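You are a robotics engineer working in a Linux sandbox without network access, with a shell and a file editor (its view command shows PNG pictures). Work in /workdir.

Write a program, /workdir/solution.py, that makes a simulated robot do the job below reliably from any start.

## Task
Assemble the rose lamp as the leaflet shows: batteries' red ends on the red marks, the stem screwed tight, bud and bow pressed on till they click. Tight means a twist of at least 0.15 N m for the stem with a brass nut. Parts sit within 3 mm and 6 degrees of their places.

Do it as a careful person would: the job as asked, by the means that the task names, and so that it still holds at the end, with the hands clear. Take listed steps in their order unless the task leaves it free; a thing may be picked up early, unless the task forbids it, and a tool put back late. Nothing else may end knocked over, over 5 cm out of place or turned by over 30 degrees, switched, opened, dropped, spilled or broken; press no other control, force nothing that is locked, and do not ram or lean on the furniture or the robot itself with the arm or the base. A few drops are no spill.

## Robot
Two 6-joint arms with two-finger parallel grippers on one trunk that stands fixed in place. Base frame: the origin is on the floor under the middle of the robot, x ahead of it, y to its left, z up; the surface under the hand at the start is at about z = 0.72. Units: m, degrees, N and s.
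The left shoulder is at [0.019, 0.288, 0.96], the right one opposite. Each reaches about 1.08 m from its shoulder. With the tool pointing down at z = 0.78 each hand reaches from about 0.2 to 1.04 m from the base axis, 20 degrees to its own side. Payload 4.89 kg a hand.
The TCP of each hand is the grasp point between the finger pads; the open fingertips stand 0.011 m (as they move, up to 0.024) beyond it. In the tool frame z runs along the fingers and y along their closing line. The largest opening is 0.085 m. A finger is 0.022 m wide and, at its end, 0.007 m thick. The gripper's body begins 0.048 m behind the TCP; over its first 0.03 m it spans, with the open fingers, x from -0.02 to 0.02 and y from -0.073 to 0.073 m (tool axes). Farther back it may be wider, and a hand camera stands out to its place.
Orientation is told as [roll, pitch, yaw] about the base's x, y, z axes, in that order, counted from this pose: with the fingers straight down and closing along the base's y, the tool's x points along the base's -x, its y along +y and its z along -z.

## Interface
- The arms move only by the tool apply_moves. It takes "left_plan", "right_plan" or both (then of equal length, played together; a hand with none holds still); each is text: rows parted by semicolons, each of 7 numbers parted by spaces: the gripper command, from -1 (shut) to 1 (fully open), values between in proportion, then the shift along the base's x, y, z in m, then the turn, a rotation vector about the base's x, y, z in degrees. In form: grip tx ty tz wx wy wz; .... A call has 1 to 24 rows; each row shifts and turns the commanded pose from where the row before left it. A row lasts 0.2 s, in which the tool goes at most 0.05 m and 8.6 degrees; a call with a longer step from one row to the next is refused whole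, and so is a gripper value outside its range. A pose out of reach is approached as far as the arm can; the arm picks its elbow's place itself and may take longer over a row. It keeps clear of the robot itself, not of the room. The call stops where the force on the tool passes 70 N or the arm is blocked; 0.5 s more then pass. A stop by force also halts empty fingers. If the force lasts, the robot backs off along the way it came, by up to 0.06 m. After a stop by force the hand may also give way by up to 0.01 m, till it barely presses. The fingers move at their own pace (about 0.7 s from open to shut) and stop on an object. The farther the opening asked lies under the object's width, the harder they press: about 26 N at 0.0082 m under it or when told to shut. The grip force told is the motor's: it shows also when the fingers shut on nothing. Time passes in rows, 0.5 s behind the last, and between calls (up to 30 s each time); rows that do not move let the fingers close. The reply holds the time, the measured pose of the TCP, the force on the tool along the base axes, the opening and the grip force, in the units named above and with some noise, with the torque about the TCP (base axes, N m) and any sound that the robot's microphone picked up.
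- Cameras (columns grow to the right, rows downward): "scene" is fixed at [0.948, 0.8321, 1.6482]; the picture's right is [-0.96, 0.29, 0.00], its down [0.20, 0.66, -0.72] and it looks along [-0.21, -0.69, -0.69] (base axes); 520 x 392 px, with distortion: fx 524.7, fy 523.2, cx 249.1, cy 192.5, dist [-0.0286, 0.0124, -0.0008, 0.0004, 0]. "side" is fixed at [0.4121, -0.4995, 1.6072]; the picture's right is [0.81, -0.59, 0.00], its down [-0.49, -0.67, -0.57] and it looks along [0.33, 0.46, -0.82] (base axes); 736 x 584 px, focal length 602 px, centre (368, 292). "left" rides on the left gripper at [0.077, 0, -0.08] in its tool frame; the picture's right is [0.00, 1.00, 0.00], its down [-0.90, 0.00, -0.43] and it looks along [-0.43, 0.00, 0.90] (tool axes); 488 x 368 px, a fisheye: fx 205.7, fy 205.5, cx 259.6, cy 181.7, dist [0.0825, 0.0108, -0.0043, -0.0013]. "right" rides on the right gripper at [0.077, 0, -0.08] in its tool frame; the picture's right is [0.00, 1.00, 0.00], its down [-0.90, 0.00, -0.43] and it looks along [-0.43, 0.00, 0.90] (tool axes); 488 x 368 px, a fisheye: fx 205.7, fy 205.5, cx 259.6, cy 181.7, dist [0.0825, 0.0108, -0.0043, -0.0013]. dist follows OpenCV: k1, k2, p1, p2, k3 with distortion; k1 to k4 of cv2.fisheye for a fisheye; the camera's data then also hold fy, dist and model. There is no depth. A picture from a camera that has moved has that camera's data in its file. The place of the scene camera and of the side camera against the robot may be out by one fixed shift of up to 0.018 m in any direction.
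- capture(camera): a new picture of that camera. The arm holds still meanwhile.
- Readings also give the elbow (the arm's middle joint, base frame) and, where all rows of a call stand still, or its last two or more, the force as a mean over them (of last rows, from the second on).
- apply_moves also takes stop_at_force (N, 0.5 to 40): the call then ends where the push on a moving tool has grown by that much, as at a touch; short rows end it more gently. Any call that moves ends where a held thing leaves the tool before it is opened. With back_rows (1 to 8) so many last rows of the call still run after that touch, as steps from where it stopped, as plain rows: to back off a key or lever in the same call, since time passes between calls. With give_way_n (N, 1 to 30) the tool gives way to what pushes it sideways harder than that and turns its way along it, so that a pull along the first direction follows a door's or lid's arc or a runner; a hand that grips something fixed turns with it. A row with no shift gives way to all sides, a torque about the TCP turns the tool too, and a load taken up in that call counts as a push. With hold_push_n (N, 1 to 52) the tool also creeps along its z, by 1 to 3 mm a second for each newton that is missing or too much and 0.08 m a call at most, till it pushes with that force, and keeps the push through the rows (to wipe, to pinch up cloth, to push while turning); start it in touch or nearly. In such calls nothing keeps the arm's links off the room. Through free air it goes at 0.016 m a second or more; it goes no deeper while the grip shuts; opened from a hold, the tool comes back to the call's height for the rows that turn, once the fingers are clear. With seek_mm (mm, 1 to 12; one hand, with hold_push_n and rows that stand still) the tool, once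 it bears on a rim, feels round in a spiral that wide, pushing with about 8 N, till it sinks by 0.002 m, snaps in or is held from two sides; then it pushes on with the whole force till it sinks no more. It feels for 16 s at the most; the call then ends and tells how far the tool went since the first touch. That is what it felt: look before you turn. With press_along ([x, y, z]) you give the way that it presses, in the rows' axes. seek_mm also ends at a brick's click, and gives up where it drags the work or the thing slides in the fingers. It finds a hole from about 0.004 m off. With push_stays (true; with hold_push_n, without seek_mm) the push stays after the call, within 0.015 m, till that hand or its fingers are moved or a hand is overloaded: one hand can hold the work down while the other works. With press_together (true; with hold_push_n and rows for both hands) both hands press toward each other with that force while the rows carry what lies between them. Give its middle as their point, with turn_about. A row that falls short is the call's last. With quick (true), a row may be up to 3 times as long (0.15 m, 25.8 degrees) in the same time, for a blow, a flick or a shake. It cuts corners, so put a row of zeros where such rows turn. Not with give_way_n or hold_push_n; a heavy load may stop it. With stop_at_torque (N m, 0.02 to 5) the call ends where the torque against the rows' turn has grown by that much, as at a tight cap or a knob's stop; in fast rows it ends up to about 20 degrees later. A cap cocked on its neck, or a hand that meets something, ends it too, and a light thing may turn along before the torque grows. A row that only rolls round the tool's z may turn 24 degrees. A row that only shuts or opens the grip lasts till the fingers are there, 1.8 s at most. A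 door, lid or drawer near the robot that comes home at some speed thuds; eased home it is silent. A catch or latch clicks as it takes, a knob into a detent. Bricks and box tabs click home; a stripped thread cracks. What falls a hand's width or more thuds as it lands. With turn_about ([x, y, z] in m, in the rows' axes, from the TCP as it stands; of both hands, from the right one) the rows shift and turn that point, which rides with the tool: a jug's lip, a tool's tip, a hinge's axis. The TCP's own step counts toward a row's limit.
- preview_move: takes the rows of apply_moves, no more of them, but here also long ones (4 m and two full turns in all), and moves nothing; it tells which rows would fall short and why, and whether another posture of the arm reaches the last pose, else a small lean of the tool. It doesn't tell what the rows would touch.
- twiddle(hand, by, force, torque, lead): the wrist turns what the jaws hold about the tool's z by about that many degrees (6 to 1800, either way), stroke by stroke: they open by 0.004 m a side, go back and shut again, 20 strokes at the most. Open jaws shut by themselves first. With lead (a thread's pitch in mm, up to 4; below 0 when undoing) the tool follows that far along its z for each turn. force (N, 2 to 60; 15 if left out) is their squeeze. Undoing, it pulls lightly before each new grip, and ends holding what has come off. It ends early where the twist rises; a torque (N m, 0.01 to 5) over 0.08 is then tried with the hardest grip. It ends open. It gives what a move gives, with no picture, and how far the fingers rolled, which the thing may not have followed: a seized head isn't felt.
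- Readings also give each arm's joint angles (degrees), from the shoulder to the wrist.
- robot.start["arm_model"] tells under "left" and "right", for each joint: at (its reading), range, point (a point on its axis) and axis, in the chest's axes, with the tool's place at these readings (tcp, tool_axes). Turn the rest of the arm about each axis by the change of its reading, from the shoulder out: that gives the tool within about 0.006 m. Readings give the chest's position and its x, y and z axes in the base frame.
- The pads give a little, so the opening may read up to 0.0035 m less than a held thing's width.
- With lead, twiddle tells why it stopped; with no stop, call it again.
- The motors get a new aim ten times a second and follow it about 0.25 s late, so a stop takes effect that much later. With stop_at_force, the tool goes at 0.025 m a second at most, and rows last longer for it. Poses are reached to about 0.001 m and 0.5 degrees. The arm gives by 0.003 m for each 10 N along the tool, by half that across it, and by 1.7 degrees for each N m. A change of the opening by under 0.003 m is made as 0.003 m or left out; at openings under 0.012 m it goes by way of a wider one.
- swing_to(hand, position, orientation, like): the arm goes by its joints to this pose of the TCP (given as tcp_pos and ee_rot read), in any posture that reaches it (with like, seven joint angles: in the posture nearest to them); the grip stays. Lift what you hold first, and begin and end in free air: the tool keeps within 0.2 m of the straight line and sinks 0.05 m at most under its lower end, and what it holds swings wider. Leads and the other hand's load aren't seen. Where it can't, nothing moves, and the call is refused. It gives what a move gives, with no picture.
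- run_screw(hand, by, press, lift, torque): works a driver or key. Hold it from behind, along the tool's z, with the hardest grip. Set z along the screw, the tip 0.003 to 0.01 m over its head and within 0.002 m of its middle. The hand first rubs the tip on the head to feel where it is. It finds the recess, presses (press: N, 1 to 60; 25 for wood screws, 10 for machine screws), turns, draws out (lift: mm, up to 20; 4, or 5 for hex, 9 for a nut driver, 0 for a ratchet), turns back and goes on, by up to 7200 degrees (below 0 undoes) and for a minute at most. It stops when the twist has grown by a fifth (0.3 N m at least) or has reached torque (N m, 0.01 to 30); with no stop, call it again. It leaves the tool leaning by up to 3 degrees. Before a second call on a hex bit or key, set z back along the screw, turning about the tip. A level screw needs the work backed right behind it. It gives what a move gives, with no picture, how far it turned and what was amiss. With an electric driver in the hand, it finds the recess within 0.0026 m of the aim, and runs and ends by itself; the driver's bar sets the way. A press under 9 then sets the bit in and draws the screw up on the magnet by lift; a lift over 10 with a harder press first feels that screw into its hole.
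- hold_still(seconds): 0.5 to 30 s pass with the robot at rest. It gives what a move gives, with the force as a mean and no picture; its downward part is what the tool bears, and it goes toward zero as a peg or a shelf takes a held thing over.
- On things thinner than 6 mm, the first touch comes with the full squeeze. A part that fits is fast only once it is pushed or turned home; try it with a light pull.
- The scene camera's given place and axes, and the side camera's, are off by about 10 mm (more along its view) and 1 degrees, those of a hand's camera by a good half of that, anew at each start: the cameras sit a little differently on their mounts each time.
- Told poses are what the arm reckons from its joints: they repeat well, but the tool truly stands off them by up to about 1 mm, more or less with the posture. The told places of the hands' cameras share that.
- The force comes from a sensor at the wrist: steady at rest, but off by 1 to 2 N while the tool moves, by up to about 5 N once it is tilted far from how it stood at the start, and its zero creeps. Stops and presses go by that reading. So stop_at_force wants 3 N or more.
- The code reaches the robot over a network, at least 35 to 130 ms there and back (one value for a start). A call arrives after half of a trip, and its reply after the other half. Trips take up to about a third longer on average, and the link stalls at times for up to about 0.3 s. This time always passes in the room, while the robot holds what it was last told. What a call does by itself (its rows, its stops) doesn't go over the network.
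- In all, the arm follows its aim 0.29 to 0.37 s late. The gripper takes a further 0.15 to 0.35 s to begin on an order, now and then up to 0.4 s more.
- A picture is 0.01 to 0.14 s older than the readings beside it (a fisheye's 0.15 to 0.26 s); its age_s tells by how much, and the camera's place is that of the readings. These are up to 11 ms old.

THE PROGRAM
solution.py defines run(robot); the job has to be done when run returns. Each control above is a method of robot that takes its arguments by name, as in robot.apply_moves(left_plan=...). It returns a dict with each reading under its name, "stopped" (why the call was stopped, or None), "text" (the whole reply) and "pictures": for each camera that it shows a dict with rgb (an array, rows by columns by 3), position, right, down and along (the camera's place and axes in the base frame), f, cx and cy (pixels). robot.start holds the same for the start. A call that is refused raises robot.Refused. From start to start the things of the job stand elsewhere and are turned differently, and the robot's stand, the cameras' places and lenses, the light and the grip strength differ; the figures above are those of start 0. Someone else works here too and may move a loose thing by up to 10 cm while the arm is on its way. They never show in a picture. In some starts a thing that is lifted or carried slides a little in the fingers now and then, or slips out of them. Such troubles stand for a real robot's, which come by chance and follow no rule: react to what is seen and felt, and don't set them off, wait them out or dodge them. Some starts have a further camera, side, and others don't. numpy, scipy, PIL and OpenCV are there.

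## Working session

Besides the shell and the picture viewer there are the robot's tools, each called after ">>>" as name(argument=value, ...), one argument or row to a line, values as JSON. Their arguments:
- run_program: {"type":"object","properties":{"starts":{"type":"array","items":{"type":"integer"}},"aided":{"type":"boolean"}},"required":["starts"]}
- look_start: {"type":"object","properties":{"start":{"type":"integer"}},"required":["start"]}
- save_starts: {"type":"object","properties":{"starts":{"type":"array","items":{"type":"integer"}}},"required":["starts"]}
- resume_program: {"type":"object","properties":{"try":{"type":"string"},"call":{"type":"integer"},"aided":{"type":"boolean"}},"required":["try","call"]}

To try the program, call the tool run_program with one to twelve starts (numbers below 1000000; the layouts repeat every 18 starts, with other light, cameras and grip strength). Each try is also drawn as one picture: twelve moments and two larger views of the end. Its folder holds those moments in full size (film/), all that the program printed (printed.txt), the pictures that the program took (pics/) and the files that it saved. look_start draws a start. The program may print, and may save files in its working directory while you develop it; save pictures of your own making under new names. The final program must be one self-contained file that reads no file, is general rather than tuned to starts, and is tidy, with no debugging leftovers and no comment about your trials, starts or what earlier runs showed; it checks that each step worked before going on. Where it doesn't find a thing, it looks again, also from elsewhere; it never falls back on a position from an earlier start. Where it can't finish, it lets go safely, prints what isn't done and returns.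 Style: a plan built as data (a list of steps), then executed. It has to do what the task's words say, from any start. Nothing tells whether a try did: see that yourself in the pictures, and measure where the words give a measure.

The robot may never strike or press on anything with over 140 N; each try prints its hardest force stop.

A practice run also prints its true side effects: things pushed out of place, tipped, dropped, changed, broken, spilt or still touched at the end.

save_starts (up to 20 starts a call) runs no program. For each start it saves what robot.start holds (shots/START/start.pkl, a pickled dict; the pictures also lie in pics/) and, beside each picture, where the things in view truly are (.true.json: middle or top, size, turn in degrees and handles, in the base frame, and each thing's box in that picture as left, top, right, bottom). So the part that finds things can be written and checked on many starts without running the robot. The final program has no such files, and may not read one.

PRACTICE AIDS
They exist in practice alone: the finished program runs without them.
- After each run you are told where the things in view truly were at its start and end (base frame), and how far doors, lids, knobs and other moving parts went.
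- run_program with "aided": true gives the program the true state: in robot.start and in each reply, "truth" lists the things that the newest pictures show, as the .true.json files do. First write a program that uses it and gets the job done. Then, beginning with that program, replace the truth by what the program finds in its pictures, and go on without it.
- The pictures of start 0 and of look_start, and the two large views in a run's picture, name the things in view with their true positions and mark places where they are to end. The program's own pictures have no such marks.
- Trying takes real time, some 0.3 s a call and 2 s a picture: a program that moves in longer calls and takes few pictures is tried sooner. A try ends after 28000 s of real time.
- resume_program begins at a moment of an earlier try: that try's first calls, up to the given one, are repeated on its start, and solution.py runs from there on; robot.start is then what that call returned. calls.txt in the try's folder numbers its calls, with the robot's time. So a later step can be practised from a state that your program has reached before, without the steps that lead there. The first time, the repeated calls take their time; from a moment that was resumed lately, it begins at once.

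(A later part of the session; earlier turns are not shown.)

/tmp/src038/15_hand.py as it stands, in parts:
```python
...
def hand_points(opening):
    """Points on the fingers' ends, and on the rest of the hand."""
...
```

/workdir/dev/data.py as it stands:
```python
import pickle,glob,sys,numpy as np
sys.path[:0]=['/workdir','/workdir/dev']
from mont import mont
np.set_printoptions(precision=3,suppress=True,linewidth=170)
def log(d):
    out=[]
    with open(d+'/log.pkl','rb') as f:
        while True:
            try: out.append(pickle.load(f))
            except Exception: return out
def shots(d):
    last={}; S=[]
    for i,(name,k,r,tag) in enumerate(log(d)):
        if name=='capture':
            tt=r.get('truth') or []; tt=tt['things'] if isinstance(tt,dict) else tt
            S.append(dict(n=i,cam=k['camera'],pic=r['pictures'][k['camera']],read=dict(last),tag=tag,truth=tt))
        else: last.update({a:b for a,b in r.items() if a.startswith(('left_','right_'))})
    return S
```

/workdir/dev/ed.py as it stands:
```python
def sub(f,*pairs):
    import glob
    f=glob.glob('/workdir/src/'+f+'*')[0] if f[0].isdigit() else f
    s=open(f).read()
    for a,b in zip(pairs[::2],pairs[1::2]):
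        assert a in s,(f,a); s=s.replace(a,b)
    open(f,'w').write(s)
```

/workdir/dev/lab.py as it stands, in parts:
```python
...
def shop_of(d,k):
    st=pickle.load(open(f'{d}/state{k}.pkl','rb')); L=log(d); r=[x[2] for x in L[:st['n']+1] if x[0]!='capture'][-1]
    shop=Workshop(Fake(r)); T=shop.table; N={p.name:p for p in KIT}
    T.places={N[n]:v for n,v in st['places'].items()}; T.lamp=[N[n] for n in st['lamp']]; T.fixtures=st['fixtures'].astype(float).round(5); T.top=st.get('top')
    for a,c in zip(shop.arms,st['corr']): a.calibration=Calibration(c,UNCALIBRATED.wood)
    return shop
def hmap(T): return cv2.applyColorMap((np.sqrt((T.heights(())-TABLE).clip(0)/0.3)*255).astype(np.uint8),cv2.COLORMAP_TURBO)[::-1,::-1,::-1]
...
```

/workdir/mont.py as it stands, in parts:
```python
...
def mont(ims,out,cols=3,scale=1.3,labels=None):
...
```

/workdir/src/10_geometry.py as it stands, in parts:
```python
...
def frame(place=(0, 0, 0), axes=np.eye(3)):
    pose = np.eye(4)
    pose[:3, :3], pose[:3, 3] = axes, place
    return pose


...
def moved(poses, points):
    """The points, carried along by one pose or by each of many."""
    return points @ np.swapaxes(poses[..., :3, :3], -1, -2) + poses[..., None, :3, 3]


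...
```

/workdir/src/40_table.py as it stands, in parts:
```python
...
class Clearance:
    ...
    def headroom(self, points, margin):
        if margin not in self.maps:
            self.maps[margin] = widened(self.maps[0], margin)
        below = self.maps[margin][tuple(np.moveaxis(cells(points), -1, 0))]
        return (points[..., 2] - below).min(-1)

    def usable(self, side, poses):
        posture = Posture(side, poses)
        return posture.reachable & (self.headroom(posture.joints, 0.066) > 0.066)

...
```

```bash
cd /workdir && ./py - <<'E'
from ed import sub
sub('40','''    def airy(self, arm, poses):
        """Whether the arm may pass briskly through each pose with what it holds."""
        points = np.vstack([*hand_points(arm.opening), *([arm.load.points] if arm.load else [])])
        airy = self.usable(arm.side, poses)
        points = moved(poses[airy], points)
''','''    def clears(self, arm, poses):
        """Whether the hand and what it holds touch nothing in any of the poses."""
        return all(self.headroom(moved(pose, arm.points), 0.006) > 0.003 for pose in poses)

    def airy(self, arm, poses):
        """Whether the arm may pass briskly through each pose with what it holds."""
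        airy = self.usable(arm.side, poses)
        points = moved(poses[airy], arm.points)
''')
sub('50','''    def call(self, control''','''    @property
    def points(self):
        """Points on the hand and on what it holds, in the tool frame."""
        return np.vstack([*hand_points(self.opening), *([self.load.points] if self.load else [])])

    def call(self, control''')
E
./mk; cat runs/039_start14/trace.txt | tail -60 | cut -c1-200
```

```text
Done: slide the pink cup on.
    881 locate bud [0.8022 0.1816 0.7388] tilt 90 | err [-0.8  0.6 -0.2] true tilt 90
    881 grasp left relay lean 90 tilt 0 open 0.034 roll -85 cost 0.07
    893 took 0.0181 seen-hold [ 0.1 -0.5 -0. ]
    901 feel False [-0.7  0.4  0.7] [-0.3  0.1  0.6]
    902 feel True [-0.7 -0.1  4.9] [-0.4  0.4  1.4]
    904 put [0.66  0.165 0.817] tilt 0
    913 locate bud [0.6592 0.163  0.7286] tilt 90 | err [ 0.2  0.  -0.4] true tilt 90
    913 grasp left relay lean 0 tilt 40 open 0.034 roll 15 cost 0.00
    925 took 0.0181 seen-hold [-3.6  2.2  3. ]
    933 feel False [-0.   0.7  0.4] [ 0.9 -2.4 -2.2]
    934 feel True [0.3 0.1 4.6] [ 0.9 -2.2 -2.2]
    936 put [0.674 0.106 0.824] tilt 50
    945 locate bud [0.6602 0.1155 0.7418] tilt 0 | err [-0.8  0.5 -0.2] true tilt 0
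    945 grasp right direct tilt 0 open 0.034 roll -6 cost 0.00
    960 took 0.0181 seen-hold [-1.1 -0.2 -0. ]
    963 sight cover [ 0.7684 -0.0869  0.7514] tilt 0 | err [ 0.4  1.1 -0.6] true tilt 0 cam [-0.   -0.    0.29] a 0.68 drift [-0.2  0.3 -0. ] 
          held bud [ 0.839  -0.0573  0.9253] tilt 0 | err [ 0.  -0.3 -0.7] true tilt 2
    971 feel True [ 0.5 -0.2 10.3] [ 0.7  0.9 -0.6]
    976 feel True [-0.  -0.5 11.3] [-0.3  0.7 -1.9]
    981 feel True [ 0.1  0.3 11.4] [ 0.4  1.4 -1.2]
    986 feel True [ 0.1 -0.6 10.3] [-0.3  1.2 -1.7]
    991 feel True [ 0.3 -0.9  5.7] [0.9 1.  0.1]
    996 sight cover [ 0.7683 -0.0864  0.7514] tilt 0 | err [ 0.3  1.6 -0.6] true tilt 0 cam [ 0.  -0.   0.3] a 0.66
    1003 feel True [0.3 0.2 8.4] [ 0.4  1.6 -0.8]
  >> 1004 1994.8 ['heard: snap']
    1006 secure True excess -0.2
    1006 == t 1997.9 real 1733 cpu 67
Done: press the bud on.
    1015 locate dome [ 0.6985 -0.3671  0.813 ] tilt 0 | err [ 0.5 -0.1  0. ] true tilt 0
    1015 grasp right direct tilt 0 open 0.038 roll 7 cost 0.00
    1028 took 0.0221 seen-hold [0.1 0.  0. ]
  >> 1029 2040.5 ['stopped in row 24 (right hand): the force on the tool passed its limit at 84 N (the readings are from after the stop); the commanded pose is now the m']
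Setback at 'put the dome on': the right arm was stopped: stopped in row 24 (right hand): the force on the tool passed its limit at 84 N (the readings are from after the stop); the commanded pose is no
    1037 feel False [ 0.2 -0.   0.9] [ 1.   0.4 -1.9]
    1038 feel True [ 0.   0.1 11.5] [ 0.3  0.8 -0.8]
    1040 put [ 0.705 -0.246  0.983] tilt 0
    1058 locate dome [ 0.6794 -0.2627  0.813 ] tilt 0 | err [0.4 0.3 0. ] true tilt 0
    1058 grasp right direct tilt 0 open 0.038 roll 0 cost 0.00
    1069 took 0.0216 seen-hold [ 0.1  0.  -0. ]
    1072 sight cover [ 0.7676 -0.0874  0.7514] tilt 0 | err [-0.4  0.6 -0.6] true tilt 0 cam [0.03 0.01 0.3 ] a 0.34 drift [-0.2  0.2  0. ] 
          held dome [ 0.8322 -0.0058  0.8775] tilt 0 | err [ 0.2  0.2 -0.5] true tilt 0
    1085 feel True [ 0.8 -0.3  4.8] [ 1.1  2.  -1.4]
    1090 sight dome [ 0.7689 -0.0869  0.8398] tilt 0 | err [ 0.9  0.1 -0.2] true tilt 0 cam [ 0.   -0.    0.35] a 0.67
    1097 feel True [-0.   0.2  6.5] [0.5 1.1 0.1]
    1098 secure True excess -0.5
    1098 == t 2181.4 real 1902 cpu 72
Done: put the dome on.
    1107 locate bow [ 0.7878 -0.2252  0.7325] tilt 0 | err [-0.2 -0.2  0.5] true tilt 0
    1107 grasp right direct tilt 0 open 0.062 roll 40 cost 0.21
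    1119 took 0.0447 seen-hold [ 1.1 -0.4 -0. ]
    1122 sight dome [ 0.7683 -0.0873  0.8395] tilt 0 | err [ 0.3 -0.3 -0.5] true tilt 0 cam [-0.   -0.    0.35] a 0.62 drift [ 0.4  0.2 -0. ] 
          held bow [ 0.8303 -0.1315  1.0108] tilt 0 | err [ 0.3 -0.5 -0.2] true tilt 0
    1129 feel True [0.5 0.1 6.5] [ 0.   1.5 -0.4]
    1134 sight bow [ 0.7688 -0.0874  0.94  ] tilt 0 | err [ 0.8 -0.4  0. ] true tilt 0 cam [-0.   -0.    0.19] a 0.67
    1141 feel True [ 0.  -0.7  7.7] [0.9 1.  0.5]
  >> 1142 2260.1 ['heard: snap']
    1144 secure True excess -0.5
    1144 == t 2263.2 real 1977 cpu 76
Done: press the bow on.
```

>>> run_program(
  starts=[9,11,12,13,16,17,1,2,5,6],
  aided=true,
)

```text
start 9: the program ran to its end; ended at 1971 s after 983 calls; force stops 0; side effects: none; picture: runs/040_start9/film.png
truly, at the start (base frame, m): round lamp base middle [0.765, -0.211, 0.745], turned -88.0 degrees; white battery with a red end middle [0.597, -0.019, 0.727], turned 45.0 degrees; white battery with a red end middle [0.854, -0.172, 0.727], turned 88.0 degrees; moss green cover middle [0.764, -0.351, 0.729], turned -83.0 degrees; sleeve with two leaves middle [0.631, -0.147, 0.743], turned 173.0 degrees; pale green calyx middle [0.644, -0.341, 0.728], turned 36.0 degrees; wide red petal cup middle [0.821, 0.06, 0.739], turned 79.0 degrees; narrow pink petal cup middle [0.793, 0.209, 0.739], turned 127.0 degrees; clear dome middle [0.623, -0.445, 0.813], turned 3.0 degrees; stem with a brass nut middle [0.764, -0.067, 0.739], turned -24.0 degrees; cream light bud middle [0.682, -0.276, 0.729], turned 129.0 degrees; purple rosette bow middle [0.815, -0.452, 0.732], turned 98.0 degrees; gold grooved post middle [0.735, 0.205, 0.812], turned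 -180.0 degrees; yellow posy middle [0.68, 0.205, 0.754], turned -90.0 degrees; gold grooved post middle [0.735, 0.285, 0.812], turned -180.0 degrees; white name card middle [0.62, 0.245, 0.745], turned -90.0 degrees
truly, at the end (base frame, m): round lamp base middle [0.767, -0.211, 0.745], turned -97.0 degrees; white battery with a red end middle [0.795, -0.215, 0.735], turned 83.0 degrees; white battery with a red end middle [0.739, -0.208, 0.735], turned -97.0 degrees; moss green cover middle [0.768, -0.211, 0.752], turned -78.0 degrees; sleeve with two leaves middle [0.767, -0.211, 0.791], turned -170.0 degrees; pale green calyx middle [0.769, -0.21, 0.816], turned 37.0 degrees; wide red petal cup middle [0.768, -0.211, 0.839], turned 35.0 degrees; narrow pink petal cup middle [0.767, -0.211, 0.849], turned 99.0 degrees; clear dome middle [0.767, -0.211, 0.84], turned -86.0 degrees; stem with a brass nut middle [0.767, -0.211, 0.803], turned -12.0 degrees; cream light bud middle [0.767, -0.211, 0.861], turned -172.0 degrees; purple rosette bow middle [0.767, -0.211, 0.939], turned 116.0 degrees; pink flower crown middle [0.62, 0.45, 0.751], turned -90.0 degrees; red lettered panel middle [0.618, 0.705, 0.759], turned -90.0 degrees; folded teal t-shirt middle [0.7, -0.672, 0.751], turned -89.0 degrees; yellow posy middle [0.68, 0.285, 0.754], turned -90.0 degrees

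start 11: the program ran to its end; ended at 2288 s after 1168 calls; force stops 0; side effects: none; picture: runs/040_start11/film.png
truly, at the start (base frame, m): round lamp base middle [0.881, -0.101, 0.745], turned -91.0 degrees; white battery with a red end middle [0.681, -0.002, 0.727], turned -76.0 degrees; white battery with a red end middle [0.78, -0.03, 0.727], turned -134.0 degrees; moss green cover middle [0.895, -0.25, 0.729], turned -90.0 degrees; sleeve with two leaves middle [0.791, 0.096, 0.747], turned 118.0 degrees; pale green calyx middle [0.691, 0.169, 0.728], turned 154.0 degrees; wide red petal cup middle [0.875, 0.153, 0.747], turned 149.0 degrees; narrow pink petal cup middle [0.709, 0.078, 0.739], turned 132.0 degrees; clear dome middle [0.756, -0.317, 0.813], turned 168.0 degrees; stem with a brass nut middle [0.89, 0.278, 0.728], turned 177.0 degrees; cream light bud middle [0.763, 0.22, 0.739], turned -88.0 degrees; purple rosette bow middle [0.774, -0.166, 0.732], turned 85.0 degrees; gold grooved post middle [0.835, 0.305, 0.812], turned -180.0 degrees; gold grooved post middle [0.835, 0.385, 0.812], turned -180.0 degrees; yellow posy middle [0.78, 0.305, 0.754], turned -90.0 degrees; yellow posy middle [0.78, 0.385, 0.754], turned -90.0 degrees
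truly, at the end (base frame, m): round lamp base middle [0.872, -0.103, 0.745], turned -98.0 degrees; white battery with a red end middle [0.844, -0.1, 0.735], turned -98.0 degrees; white battery with a red end middle [0.9, -0.107, 0.735], turned 82.0 degrees; moss green cover middle [0.872, -0.103, 0.752], turned -125.0 degrees; sleeve with two leaves middle [0.872, -0.103, 0.791], turned 108.0 degrees; pale green calyx middle [0.87, -0.103, 0.816], turned 177.0 degrees; wide red petal cup middle [0.872, -0.103, 0.839], turned 86.0 degrees; narrow pink petal cup middle [0.872, -0.103, 0.849], turned 67.0 degrees; clear dome middle [0.872, -0.103, 0.84], turned 46.0 degrees; stem with a brass nut middle [0.872, -0.103, 0.803], turned 97.0 degrees; cream light bud middle [0.872, -0.103, 0.861], turned -141.0 degrees; purple rosette bow middle [0.872, -0.103, 0.939], turned 12.0 degrees; pink flower crown middle [0.72, 0.55, 0.751], turned -90.0 degrees; white name card middle [0.72, 0.345, 0.745], turned -90.0 degrees; yellow posy middle [0.78, 0.385, 0.754], turned -90.0 degrees
Setback at 'slide the leaf sleeve on': the leaf sleeve is not home.
Setback at 'slide the pink cup on': the pink cup has slid in the fingers.
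Setback at 'press the bud on': the bud has moved.
Setback at 'put the dome on': the dome slipped out of the fingers.

start 12: the program ran to its end; ended at 1951 s after 1005 calls; force stops 0; side effects: none; picture: runs/040_start12/film.png
truly, at the start (base frame, m): round lamp base middle [0.8, -0.19, 0.745], turned -90.0 degrees; white battery with a red end middle [0.644, -0.151, 0.727], turned 98.0 degrees; white battery with a red end middle [0.674, -0.438, 0.727], turned 117.0 degrees; moss green cover middle [0.862, -0.328, 0.729], turned 2.0 degrees; sleeve with two leaves middle [0.925, 0.166, 0.737], turned 62.0 degrees; pale green calyx middle [0.656, 0.121, 0.728], turned -102.0 degrees; wide red petal cup middle [0.756, 0.061, 0.747], turned -91.0 degrees; narrow pink petal cup middle [0.664, -0.003, 0.739], turned -60.0 degrees; clear dome middle [0.774, -0.466, 0.813], turned 169.0 degrees; stem with a brass nut middle [0.737, -0.033, 0.742], turned -76.0 degrees; cream light bud middle [0.867, -0.1, 0.729], turned 72.0 degrees; purple rosette bow middle [0.746, -0.318, 0.732], turned -66.0 degrees; white name card middle [0.67, 0.245, 0.745], turned -90.0 degrees; gold grooved post middle [0.785, 0.205, 0.812], turned -180.0 degrees; yellow posy middle [0.73, 0.205, 0.754], turned -90.0 degrees; gold grooved post middle [0.785, 0.285, 0.812], turned -180.0 degrees
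truly, at the end (base frame, m): round lamp base middle [0.799, -0.191, 0.745], turned -100.0 degrees; moss green cover middle [0.8, -0.191, 0.752], turned 53.0 degrees; sleeve with two leaves middle [0.799, -0.191, 0.791], turned 154.0 degrees; pale green calyx middle [0.798, -0.193, 0.816], turned -129.0 degrees; wide red petal cup middle [0.8, -0.191, 0.839], turned -84.0 degrees; narrow pink petal cup middle [0.799, -0.19, 0.849], turned -57.0 degrees; clear dome middle [0.799, -0.19, 0.84], turned -118.0 degrees; stem with a brass nut middle [0.799, -0.191, 0.803], turned 130.0 degrees; cream light bud middle [0.799, -0.191, 0.861], turned -6.0 degrees; purple rosette bow middle [0.799, -0.19, 0.939], turned -63.0 degrees; pink flower crown middle [0.67, 0.45, 0.751], turned -90.0 degrees; white name card middle [0.67, 0.245, 0.745], turned -90.0 degrees; folded teal t-shirt middle [0.75, -0.672, 0.751], turned -89.0 degrees; yellow posy middle [0.73, 0.285, 0.754], turned -90.0 degrees
Setback at 'lay in the second battery': the second battery has moved.

start 13: the program ran to its end; ended at 2200 s after 1113 calls; force stops 0; side effects: none; picture: runs/040_start13/film.png
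truly, at the start (base frame, m): round lamp base middle [0.786, -0.118, 0.745], turned -109.0 degrees; white battery with a red end middle [0.89, 0.125, 0.727], turned 45.0 degrees; white battery with a red end middle [0.885, -0.003, 0.727], turned 2.0 degrees; moss green cover middle [0.895, -0.301, 0.729], turned -136.0 degrees; sleeve with two leaves middle [0.649, 0.12, 0.737], turned 132.0 degrees; pale green calyx middle [0.785, 0.022, 0.738], turned 51.0 degrees; wide red petal cup middle [0.744, 0.142, 0.748], turned -116.0 degrees; narrow pink petal cup middle [0.648, 0.253, 0.739], turned 78.0 degrees; clear dome middle [0.699, -0.328, 0.813], turned 86.0 degrees; stem with a brass nut middle [0.822, 0.102, 0.739], turned -57.0 degrees; cream light bud middle [0.882, 0.04, 0.729], turned -25.0 degrees; purple rosette bow middle [0.628, -0.083, 0.732], turned -172.0 degrees; gold grooved post middle [0.785, 0.305, 0.812], turned -180.0 degrees; yellow posy middle [0.73, 0.305, 0.754], turned -90.0 degrees; white name card middle [0.67, 0.345, 0.745], turned -90.0 degrees; folded teal t-shirt middle [0.75, -0.572, 0.751], turned -89.0 degrees
truly, at the end (base frame, m): round lamp base middle [0.785, -0.114, 0.745], turned -117.0 degrees; white battery with a red end middle [0.76, -0.101, 0.735], turned -117.0 degrees; white battery with a red end middle [0.81, -0.127, 0.735], turned 63.0 degrees; moss green cover middle [0.784, -0.114, 0.752], turned -129.0 degrees; sleeve with two leaves middle [0.785, -0.114, 0.791], turned 74.0 degrees; pale green calyx middle [0.786, -0.116, 0.816], turned -62.0 degrees; wide red petal cup middle [0.785, -0.114, 0.839], turned -43.0 degrees; narrow pink petal cup middle [0.785, -0.114, 0.849], turned 51.0 degrees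; clear dome middle [0.785, -0.115, 0.84], turned -126.0 degrees; stem with a brass nut middle [0.785, -0.114, 0.803], turned 165.0 degrees; cream light bud middle [0.785, -0.114, 0.861], turned 31.0 degrees; purple rosette bow middle [0.785, -0.115, 0.939], turned 177.0 degrees; pink flower crown middle [0.67, 0.55, 0.751], turned -90.0 degrees; white name card middle [0.67, 0.345, 0.745], turned -90.0 degrees; yellow posy middle [0.73, 0.385, 0.754], turned -90.0 degrees; folded teal t-shirt middle [0.75, -0.572, 0.751], turned -89.0 degrees
Setback at 'slide the red cup on': the lamp is out of reach.
Setback at 'press the bud on': the bud has moved.

start 16: the program ran to its end; ended at 340 s after 194 calls; force stops 0; side effects: none; picture: runs/040_start16/film.png
truly, at the start (base frame, m): round lamp base middle [0.753, 0.07, 0.745], turned 179.0 degrees; white battery with a red end middle [0.595, 0.382, 0.727], turned -125.0 degrees; white battery with a red end middle [0.618, 0.196, 0.727], turned 86.0 degrees; moss green cover middle [0.831, -0.18, 0.729], turned 70.0 degrees; sleeve with two leaves middle [0.902, 0.413, 0.737], turned -34.0 degrees; pale green calyx middle [0.777, 0.36, 0.738], turned 98.0 degrees; wide red petal cup middle [0.646, 0.106, 0.74], turned -144.0 degrees; narrow pink petal cup middle [0.697, 0.394, 0.739], turned 101.0 degrees; clear dome middle [0.676, -0.204, 0.813], turned -94.0 degrees; stem with a brass nut middle [0.591, 0.274, 0.728], turned -169.0 degrees; cream light bud middle [0.83, 0.273, 0.729], turned 81.0 degrees; purple rosette bow middle [0.691, -0.101, 0.732], turned 150.0 degrees; gold grooved post middle [0.735, 0.455, 0.812], turned -180.0 degrees; yellow posy middle [0.68, 0.455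, 0.754], turned -90.0 degrees; white name card middle [0.62, 0.495, 0.745], turned -90.0 degrees; folded teal t-shirt middle [0.7, -0.422, 0.751], turned -89.0 degrees
truly, at the end (base frame, m): round lamp base middle [0.753, 0.07, 0.745], turned 179.0 degrees; white battery with a red end middle [0.754, 0.098, 0.735], turned 178.0 degrees; white battery with a red end middle [0.753, 0.041, 0.735], turned -1.0 degrees; moss green cover middle [0.831, -0.18, 0.729], turned 70.0 degrees; sleeve with two leaves middle [0.902, 0.413, 0.737], turned -34.0 degrees; pale green calyx middle [0.777, 0.36, 0.738], turned 98.0 degrees; wide red petal cup middle [0.646, 0.106, 0.74], turned -144.0 degrees; narrow pink petal cup middle [0.697, 0.394, 0.739], turned 101.0 degrees; clear dome middle [0.676, -0.204, 0.813], turned -94.0 degrees; stem with a brass nut middle [0.591, 0.274, 0.728], turned -169.0 degrees; cream light bud middle [0.83, 0.273, 0.729], turned 81.0 degrees; purple rosette bow middle [0.691, -0.101, 0.732], turned 150.0 degrees; white name card middle [0.62, 0.495, 0.745], turned -90.0 degrees; yellow posy middle [0.68, 0.535, 0.754], turned -90.0 degrees; yellow posy middle [0.68, 0.455, 0.754], turned -90.0 degrees; gold grooved post middle [0.735, 0.535, 0.812], turned -180.0 degrees
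Setback at 'lay in the first battery': no empty bay is in sight.
Setback at 'lay in the second battery': the lamp is out of reach.
Setback at 'lay in the second battery': the lamp is out of reach.
Setback at 'lay in the second battery': the lamp is out of reach.
Setback at 'lay in the second battery': the lamp is out of reach.
Setback at 'lay in the second battery': the lamp is out of reach.
Setback at 'lay in the second battery': the lamp is out of reach.
Setback at 'lay in the second battery': the lamp is out of reach.
Setback at 'lay in the second battery': the lamp is out of reach.
Setback at 'lay in the second battery': the lamp is out of reach.
Setback at 'lay in the second battery': the lamp is out of reach.
Not done: lay in the second battery; put the cover in; screw the stem on; tighten the stem; slide the leaf sleeve on; slide the calyx on; slide the red cup on; slide the pink cup on; press the bud on; put the dome on; press the bow on.

start 17: the program ran to its end; ended at 1733 s after 845 calls; force stops 0; side effects: none; picture: runs/040_start17/film.png
truly, at the start (base frame, m): round lamp base middle [0.759, -0.156, 0.745], turned -97.0 degrees; white battery with a red end middle [0.573, -0.394, 0.727], turned -125.0 degrees; white battery with a red end middle [0.609, -0.004, 0.727], turned -88.0 degrees; moss green cover middle [0.795, -0.3, 0.729], turned -90.0 degrees; sleeve with two leaves middle [0.653, 0.069, 0.737], turned -178.0 degrees; pale green calyx middle [0.83, -0.024, 0.728], turned -172.0 degrees; wide red petal cup middle [0.837, 0.264, 0.737], turned -135.0 degrees; narrow pink petal cup middle [0.63, 0.167, 0.739], turned -7.0 degrees; clear dome middle [0.671, -0.352, 0.813], turned -96.0 degrees; stem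 with a brass nut middle [0.793, 0.064, 0.739], turned 90.0 degrees; cream light bud middle [0.719, 0.136, 0.739], turned -25.0 degrees; purple rosette bow middle [0.573, -0.209, 0.732], turned 176.0 degrees; gold grooved post middle [0.735, 0.255, 0.812], turned -180.0 degrees; yellow posy middle [0.68, 0.255, 0.754], turned -90.0 degrees; white name card middle [0.62, 0.295, 0.745], turned -90.0 degrees; gold grooved post middle [0.735, 0.335, 0.812], turned -180.0 degrees
truly, at the end (base frame, m): round lamp base middle [0.756, -0.154, 0.745], turned -104.0 degrees; white battery with a red end middle [0.729, -0.147, 0.735], turned -104.0 degrees; moss green cover middle [0.756, -0.154, 0.752], turned -87.0 degrees; sleeve with two leaves middle [0.755, -0.154, 0.791], turned 175.0 degrees; pale green calyx middle [0.755, -0.156, 0.816], turned -95.0 degrees; wide red petal cup middle [0.755, -0.154, 0.839], turned -96.0 degrees; narrow pink petal cup middle [0.756, -0.154, 0.849], turned -37.0 degrees; clear dome middle [0.756, -0.154, 0.84], turned -40.0 degrees; stem with a brass nut middle [0.756, -0.154, 0.803], turned -112.0 degrees; cream light bud middle [0.756, -0.154, 0.861], turned 127.0 degrees; purple rosette bow middle [0.756, -0.154, 0.939], turned 170.0 degrees; pink flower crown middle [0.62, 0.5, 0.751], turned -90.0 degrees; white name card middle [0.62, 0.295, 0.745], turned -90.0 degrees; yellow posy middle [0.68, 0.335, 0.754], turned -90.0 degrees; folded teal t-shirt middle [0.7, -0.622, 0.751], turned -89.0 degrees; gold grooved post middle [0.735, 0.335, 0.812], turned -180.0 degrees

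start 1: the program ran to its end; ended at 1868 s after 987 calls; force stops 0; side effects: none; picture: runs/040_start1/film.png
truly, at the start (base frame, m): round lamp base middle [0.78, -0.03, 0.745], turned -87.0 degrees; white battery with a red end middle [0.893, -0.006, 0.727], turned 34.0 degrees; white battery with a red end middle [0.667, -0.176, 0.727], turned -86.0 degrees; moss green cover middle [0.848, -0.21, 0.729], turned -92.0 degrees; sleeve with two leaves middle [0.66, 0.089, 0.737], turned -160.0 degrees; pale green calyx middle [0.825, 0.113, 0.738], turned 31.0 degrees; wide red petal cup middle [1.005, 0.325, 0.737], turned -145.0 degrees; narrow pink petal cup middle [0.792, 0.223, 0.749], turned -5.0 degrees; clear dome middle [0.714, -0.289, 0.813], turned -94.0 degrees; stem with a brass nut middle [0.657, 0.26, 0.729], turned 177.0 degrees; cream light bud middle [0.731, 0.172, 0.739], turned -94.0 degrees; purple rosette bow middle [0.747, -0.149, 0.732], turned -65.0 degrees; yellow posy middle [0.73, 0.355, 0.754], turned -90.0 degrees; gold grooved post middle [0.785, 0.355, 0.812], turned -180.0 degrees; white name card middle [0.67, 0.395, 0.745], turned -90.0 degrees; yellow posy middle [0.73, 0.435, 0.754], turned -90.0 degrees
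truly, at the end (base frame, m): round lamp base middle [0.782, -0.028, 0.745], turned -106.0 degrees; white battery with a red end middle [0.809, -0.035, 0.735], turned 74.0 degrees; white battery with a red end middle [0.755, -0.021, 0.735], turned -106.0 degrees; moss green cover middle [0.783, -0.028, 0.752], turned -96.0 degrees; sleeve with two leaves middle [0.782, -0.028, 0.791], turned 179.0 degrees; pale green calyx middle [0.785, -0.029, 0.816], turned -2.0 degrees; wide red petal cup middle [0.783, -0.028, 0.839], turned -112.0 degrees; narrow pink petal cup middle [0.783, -0.028, 0.849], turned 37.0 degrees; clear dome middle [0.783, -0.028, 0.84], turned 151.0 degrees; stem with a brass nut middle [0.782, -0.028, 0.803], turned 101.0 degrees; cream light bud middle [0.782, -0.028, 0.861], turned 75.0 degrees; purple rosette bow middle [0.783, -0.028, 0.939], turned -47.0 degrees; pink flower crown middle [0.67, 0.6, 0.751], turned -90.0 degrees; white name card middle [0.67, 0.395, 0.745], turned -90.0 degrees; yellow posy middle [0.73, 0.435, 0.754], turned -90.0 degrees; folded teal t-shirt middle [0.75, -0.522, 0.751], turned -89.0 degrees
Setback at 'tighten the stem': the base turns along with the nut.
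Setback at 'tighten the stem': the base turns along with the nut.

start 2: the program ran to its end; ended at 1938 s after 958 calls; force stops 0; side effects: none; picture: runs/040_start2/film.png
truly, at the start (base frame, m): round lamp base middle [0.818, -0.086, 0.745], turned -92.0 degrees; white battery with a red end middle [0.751, -0.229, 0.727], turned 37.0 degrees; white battery with a red end middle [0.628, 0.011, 0.727], turned -11.0 degrees; moss green cover middle [0.861, -0.225, 0.729], turned 90.0 degrees; sleeve with two leaves middle [0.797, 0.04, 0.747], turned 160.0 degrees; pale green calyx middle [0.628, -0.048, 0.728], turned 7.0 degrees; wide red petal cup middle [0.739, 0.145, 0.747], turned -42.0 degrees; narrow pink petal cup middle [0.896, 0.141, 0.739], turned -63.0 degrees; clear dome middle [0.709, -0.353, 0.813], turned 159.0 degrees; stem with a brass nut middle [0.84, 0.244, 0.729], turned -100.0 degrees; cream light bud middle [0.669, 0.09, 0.729], turned -161.0 degrees; purple rosette bow middle [0.902, -0.354, 0.732], turned -80.0 degrees; gold grooved post middle [0.785, 0.305, 0.812], turned -180.0 degrees; yellow posy middle [0.73, 0.305, 0.754], turned -90.0 degrees; white name card middle [0.67, 0.345, 0.745], turned -90.0 degrees; gold grooved post middle [0.785, 0.385, 0.812], turned -180.0 degrees
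truly, at the end (base frame, m): round lamp base middle [0.816, -0.086, 0.745], turned -97.0 degrees; white battery with a red end middle [0.789, -0.082, 0.735], turned -97.0 degrees; white battery with a red end middle [0.844, -0.089, 0.735], turned 83.0 degrees; moss green cover middle [0.817, -0.085, 0.752], turned 98.0 degrees; sleeve with two leaves middle [0.817, -0.085, 0.791], turned 180.0 degrees; pale green calyx middle [0.818, -0.084, 0.816], turned 50.0 degrees; wide red petal cup middle [0.816, -0.085, 0.839], turned -12.0 degrees; narrow pink petal cup middle [0.816, -0.085, 0.849], turned -128.0 degrees; clear dome middle [0.816, -0.084, 0.84], turned 58.0 degrees; stem with a brass nut middle [0.816, -0.086, 0.803], turned -137.0 degrees; cream light bud middle [0.816, -0.086, 0.861], turned -172.0 degrees; purple rosette bow middle [0.816, -0.084, 0.939], turned -120.0 degrees; pink flower crown middle [0.67, 0.55, 0.751], turned -90.0 degrees; white name card middle [0.67, 0.345, 0.745], turned -90.0 degrees; yellow posy middle [0.73, 0.385, 0.754], turned -90.0 degrees; folded teal t-shirt middle [0.75, -0.572, 0.751], turned -89.0 degrees
Setback at 'screw the stem on': the stem has slid in the fingers.

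start 5: the program ran to its end; ended at 1946 s after 971 calls; force stops 0; side effects: none; picture: runs/040_start5/film.png
truly, at the start (base frame, m): round lamp base middle [0.764, -0.031, 0.745], turned -85.0 degrees; white battery with a red end middle [0.689, -0.047, 0.727], turned -105.0 degrees; white battery with a red end middle [0.843, 0.084, 0.727], turned 85.0 degrees; moss green cover middle [0.754, -0.284, 0.729], turned -20.0 degrees; sleeve with two leaves middle [0.593, 0.077, 0.737], turned -109.0 degrees; pale green calyx middle [0.65, 0.077, 0.729], turned 101.0 degrees; wide red petal cup middle [0.936, 0.322, 0.737], turned 166.0 degrees; narrow pink petal cup middle [0.606, 0.274, 0.739], turned -9.0 degrees; clear dome middle [0.61, -0.29, 0.813], turned -93.0 degrees; stem with a brass nut middle [0.755, 0.12, 0.738], turned 177.0 degrees; cream light bud middle [0.832, 0.211, 0.729], turned -29.0 degrees; purple rosette bow middle [0.632, -0.182, 0.732], turned -20.0 degrees; gold grooved post middle [0.735, 0.355, 0.812], turned -180.0 degrees; yellow posy middle [0.68, 0.355, 0.754], turned -90.0 degrees; gold grooved post middle [0.735, 0.435, 0.812], turned -180.0 degrees; white name card middle [0.62, 0.395, 0.745], turned -90.0 degrees
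truly, at the end (base frame, m): round lamp base middle [0.766, -0.028, 0.745], turned -92.0 degrees; white battery with a red end middle [0.794, -0.029, 0.735], turned 88.0 degrees; white battery with a red end middle [0.738, -0.027, 0.735], turned -93.0 degrees; moss green cover middle [0.767, -0.028, 0.752], turned -1.0 degrees; sleeve with two leaves middle [0.766, -0.028, 0.791], turned -95.0 degrees; pale green calyx middle [0.766, -0.026, 0.816], turned 93.0 degrees; wide red petal cup middle [0.766, -0.028, 0.839], turned 139.0 degrees; narrow pink petal cup middle [0.766, -0.028, 0.849], turned -38.0 degrees; clear dome middle [0.766, -0.027, 0.84], turned -142.0 degrees; stem with a brass nut middle [0.766, -0.028, 0.803], turned -177.0 degrees; cream light bud middle [0.766, -0.028, 0.861], turned -31.0 degrees; purple rosette bow middle [0.766, -0.027, 0.939], turned 43.0 degrees; pink flower crown middle [0.62, 0.6, 0.751], turned -90.0 degrees; white name card middle [0.62, 0.395, 0.745], turned -90.0 degrees; yellow posy middle [0.68, 0.435, 0.754], turned -90.0 degrees; folded teal t-shirt middle [0.7, -0.522, 0.751], turned -89.0 degrees
Setback at 'lay in the second battery': the fingers did not close well on the second battery.
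Setback at 'lay in the second battery': the fingers did not close well on the second battery.

start 6: the program ran to its end; ended at 1907 s after 929 calls; force stops 0; side effects: none; picture: runs/040_start6/film.png
truly, at the start (base frame, m): round lamp base middle [0.751, -0.001, 0.745], turned -69.0 degrees; white battery with a red end middle [0.69, -0.046, 0.727], turned 99.0 degrees; white battery with a red end middle [0.62, 0.168, 0.727], turned 151.0 degrees; moss green cover middle [0.799, -0.176, 0.729], turned -89.0 degrees; sleeve with two leaves middle [0.582, 0.043, 0.737], turned -93.0 degrees; pale green calyx middle [0.738, 0.144, 0.738], turned 126.0 degrees; wide red petal cup middle [0.885, 0.312, 0.737], turned 136.0 degrees; narrow pink petal cup middle [0.801, 0.322, 0.739], turned 170.0 degrees; clear dome middle [0.653, -0.293, 0.813], turned 120.0 degrees; stem with a brass nut middle [0.6, 0.213, 0.728], turned 169.0 degrees; cream light bud middle [0.825, 0.118, 0.729], turned 43.0 degrees; purple rosette bow middle [0.689, -0.15, 0.732], turned -63.0 degrees; gold grooved post middle [0.735, 0.355, 0.812], turned -180.0 degrees; yellow posy middle [0.68, 0.355, 0.754], turned -90.0 degrees; white name card middle [0.62, 0.395, 0.745], turned -90.0 degrees; gold grooved post middle [0.735, 0.435, 0.812], turned -180.0 degrees
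truly, at the end (base frame, m): round lamp base middle [0.749, 0.003, 0.745], turned -79.0 degrees; white battery with a red end middle [0.722, -0.003, 0.735], turned -79.0 degrees; white battery with a red end middle [0.777, 0.008, 0.735], turned 101.0 degrees; moss green cover middle [0.749, 0.003, 0.752], turned -83.0 degrees; sleeve with two leaves middle [0.749, 0.003, 0.791], turned -114.0 degrees; pale green calyx middle [0.749, 0.005, 0.816], turned 101.0 degrees; wide red petal cup middle [0.749, 0.003, 0.839], turned 117.0 degrees; narrow pink petal cup middle [0.749, 0.002, 0.849], turned 68.0 degrees; clear dome middle [0.749, 0.004, 0.84], turned -95.0 degrees; stem with a brass nut middle [0.749, 0.003, 0.803], turned -43.0 degrees; cream light bud middle [0.749, 0.003, 0.861], turned -79.0 degrees; purple rosette bow middle [0.749, 0.004, 0.939], turned -107.0 degrees; pink flower crown middle [0.62, 0.6, 0.751], turned -90.0 degrees; white name card middle [0.62, 0.395, 0.745], turned -90.0 degrees; yellow posy middle [0.68, 0.435, 0.754], turned -90.0 degrees; folded teal t-shirt middle [0.7, -0.522, 0.751], turned -89.0 degrees
```

```bash
cd /workdir && cut -c1-190 runs/040_start16/trace.txt | head -50; cat tl; echo; W=190 ./tl 040_start13 "calyx on" "Done: slide the red"
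```

```text
    59 survey missing []
    59 == t 92.7 real 135 cpu 19
Done: find the parts.
    65 sight base [0.7538 0.0698 0.745 ] tilt 0 | err [ 0.8 -0.2  0. ] true tilt 0 yaw -0.1/179.0 cam [0.   0.   0.21] a 0.83
Setback at 'lay in the first battery': no empty bay is in sight.
    68 sight base [0.7538 0.0696 0.745 ] tilt 0 | err [ 0.8 -0.4  0. ] true tilt 0 yaw -0.1/179.0 cam [0.   0.   0.21] a 0.86
    77 locate first battery [0.618  0.1959 0.7267] tilt 0 | err [ 0.  -0.1 -0.3] true tilt 0 yaw 86.5/86.0
    77 grasp right direct tilt 0 open 0.030 roll -48 cost 0.02
    91 took 0.014 seen-hold [-0.1 -0.2 -0. ]
    94 sight base [0.7536 0.0699 0.745 ] tilt 0 | err [ 0.6 -0.1  0. ] true tilt 0 yaw -1.9/179.0 cam [-0.   -0.    0.22] a 0.80 drift [-1.  -0.3  0. ] 
          held first battery [0.7568 0.1463 0.8401] tilt 0 | err [-0.2 -0.7  0.1] true tilt 0 yaw 86.5/87.0
    103 feel True [-0.4  0.1  8.7] [0.9 1.1 0.8]
    108 sight base [0.7541 0.0689 0.745 ] tilt 0 | err [ 1.1 -1.1  0. ] true tilt 0 yaw -1.0/179.0 cam [-0.    0.    0.22] a 0.72
    117 feel True [-0.3  0.   6.6] [-0.3  0.5  1. ]
    118 secure True excess -0.4
    121 sight base [0.754  0.0691 0.745 ] tilt 0 | err [ 1.  -0.9  0. ] true tilt 0 yaw -1.0/179.0 cam [-0.    0.    0.22] a 0.69
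    121 == t 226.6 real 230 cpu 21
Done: lay in the first battery.
    127 sight base [0.7542 0.0697 0.745 ] tilt 0 | err [ 1.2 -0.3  0. ] true tilt 0 yaw -1.0/179.0 cam [0.   0.   0.21] a 0.87
    136 locate second battery [0.5956 0.3819 0.7267] tilt 0 | err [ 0.6 -0.1 -0.3] true tilt 0 yaw -125.0/-125.0
    136 grasp left direct tilt 0 open 0.030 roll -45 cost 0.02
    148 took 0.014 seen-hold [-0.2 -0.4  0. ]
    151 sight base [0.7539 0.0695 0.745 ] tilt 0 | err [ 0.9 -0.5  0. ] true tilt 0 yaw 178.5/179.0 cam [-0.    0.    0.21] a 0.83 drift [0. 0. 0.] 
          held second battery [0.8242 0.1022 0.8386] tilt 0 | err [ 0.2  0.2 -0.4] true tilt 1 yaw -154.6/-155.0
    160 feel True [-0.4 -0.1  8.8] [ 0.8 -1.  -0.6]
    165 sight base [0.754  0.0696 0.745 ] tilt 0 | err [ 1.  -0.4  0. ] true tilt 0 yaw 177.9/179.0 cam [-0.    0.    0.21] a 0.81
Setback at 'lay in the second battery': the lamp is out of reach.
    168 sight base [0.7541 0.0696 0.745 ] tilt 0 | err [ 1.1 -0.4  0. ] true tilt 0 yaw 177.9/179.0 cam [-0.    0.    0.21] a 0.83
Setback at 'lay in the second battery': the lamp is out of reach.
    171 sight base [0.754  0.0695 0.745 ] tilt 0 | err [ 1.  -0.5  0. ] true tilt 0 yaw 177.9/179.0 cam [0.   0.   0.21] a 0.82
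Setback at 'lay in the second battery': the lamp is out of reach.
    174 sight base [0.7539 0.0695 0.745 ] tilt 0 | err [ 0.9 -0.5  0. ] true tilt 0 yaw 177.9/179.0 cam [-0.    0.    0.21] a 0.83
Setback at 'lay in the second battery': the lamp is out of reach.
    177 sight base [0.754  0.0695 0.745 ] tilt 0 | err [ 1.  -0.5  0. ] true tilt 0 yaw 177.9/179.0 cam [0.   0.   0.21] a 0.80
Setback at 'lay in the second battery': the lamp is out of reach.
    180 sight base [0.754  0.0696 0.745 ] tilt 0 | err [ 1.  -0.4  0. ] true tilt 0 yaw 177.9/179.0 cam [0.   0.   0.21] a 0.80
Setback at 'lay in the second battery': the lamp is out of reach.
    183 sight base [0.7541 0.0697 0.745 ] tilt 0 | err [ 1.1 -0.3  0. ] true tilt 0 yaw 177.9/179.0 cam [-0.    0.    0.21] a 0.82
Setback at 'lay in the second battery': the lamp is out of reach.
    186 sight base [0.7541 0.0694 0.745 ] tilt 0 | err [ 1.1 -0.6  0. ] true tilt 0 yaw 177.9/179.0 cam [0.   0.   0.21] a 0.82
Setback at 'lay in the second battery': the lamp is out of reach.
    189 sight base [0.754  0.0694 0.745 ] tilt 0 | err [ 1.  -0.6  0. ] true tilt 0 yaw 177.9/179.0 cam [-0.    0.    0.21] a 0.81
Setback at 'lay in the second battery': the lamp is out of reach.
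    192 sight base [0.754  0.0694 0.745 ] tilt 0 | err [ 1.  -0.6  0. ] true tilt 0 yaw 177.9/179.0 cam [-0.    0.    0.21] a 0.82
Setback at 'lay in the second battery': the lamp is out of reach.
    192 == t 333.3 real 317 cpu 24
Not done: lay in the second battery; put the cover in; screw the stem on; tighten the stem; slide the leaf sleeve on; slide the calyx on; slide the red cup on; slide the pink cup on; press t
#!/bin/bash
# tl RUN from-pattern [to-pattern]
sed -n "/$2/,/${3:-ZZZZ}/p" runs/$1/trace.txt | cut -c1-${W:-150} | grep -v "${X:-held\|==}" | sed 's/true tilt//; s/yaw [-0-9./]* //; s/  */ /g'

Done: slide the calyx on.
 644 locate red cup [0.7445 0.1419 0.7469] tilt 4 | err [ 0.5 -0.1 -1.1] 4
 644 grasp left relay lean 0 tilt 4 open 0.070 roll -6 cost 0.00
 657 took 0.0506 seen-hold [-0.5 -0. 0. ]
 665 feel False [-0.2 -0.5 0.5] [ 0.8 -0.1 0.1]
 666 feel True [-0.2 -0.1 9.2] [ 0.7 -0.2 0.7]
 668 put [0.66 0.144 0.82 ] tilt 0
 677 locate red cup [0.6592 0.1446 0.7373] tilt 0 | err [ 0.2 -0.4 0.3] 0
 677 grasp left direct tilt 0 open 0.070 roll -1 cost 0.00
 686 took 0.0538 seen-hold [ 0.3 0.4 -0. ]
 689 sight cover [ 0.7855 -0.1161 0.7514] tilt 0 | err [ 0.5 -0.1 -0.6] 0 cam [-0.01 -0. 0.28] a 0.86 drift [-0.5 -0.3 0. ] 
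Setback at 'slide the red cup on': the lamp is out of reach.
 697 feel False [0.3 0. 0.1] [ 0.3 -0.5 0.3]
 698 feel True [0.1 0. 9.8] [ 0.3 -0.3 1. ]
 700 put [0.66 0.049 0.824] tilt 0
 709 locate red cup [0.6603 0.0482 0.7373] tilt 0 | err [0.3 0.2 0.3] 0
 709 grasp right direct tilt 0 open 0.070 roll -21 cost 0.00
 723 took 0.0518 seen-hold [ 0.4 0.6 -0. ]
 726 sight cover [ 0.7845 -0.1155 0.7514] tilt 0 | err [-0.5 0.5 -0.6] 0 cam [-0.01 -0. 0.28] a 0.64 drift [-0.1 0.6 0. ] 
 733 feel True [-0.1 -0.2 25.5] [ 0.8 -0.6 0.4]
 738 feel True [ 0.2 0.1 25.7] [ 0.8 -0.6 0. ]
 742 feel True [-0.1 0.1 25.6] [ 0.8 -0.8 -0.1]
 747 feel True [-0.1 0.3 25.4] [ 1. -0.8 0.3]
 752 feel True [-0. 0.5 25.8] [ 0.9 -1.1 -0.2]
 757 feel True [ 0.2 -0.6 25.3] [ 0.8 -0.4 0.1]
 762 feel True [0.8 0.7 8.9] [ 1.3 -0.2 0. ]
 767 sight cover [ 0.7835 -0.1142 0.7514] tilt 0 | err [-0.5 0.8 -0.6] 0 cam [-0.01 -0. 0.3 ] a 0.45
 772 feel True [-0. 0.3 6. ] [ 0.6 -0.4 0.1]
 773 secure True excess -1.0
Done: slide the red cup on.
```

```bash
cd /workdir && ./py - <<'E'
from lab import *
ims=[]
for d,k in (('runs/040_start16',0),('runs/040_start16',2),('runs/040_start13',7),('runs/040_start13',8)):
    shop=shop_of(d,k); ims.append(np.ascontiguousarray(hmap(shop.table)[55:240]))
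mont(ims,'v/a.png',2,1.6)
E
```

```text
(no output)
```

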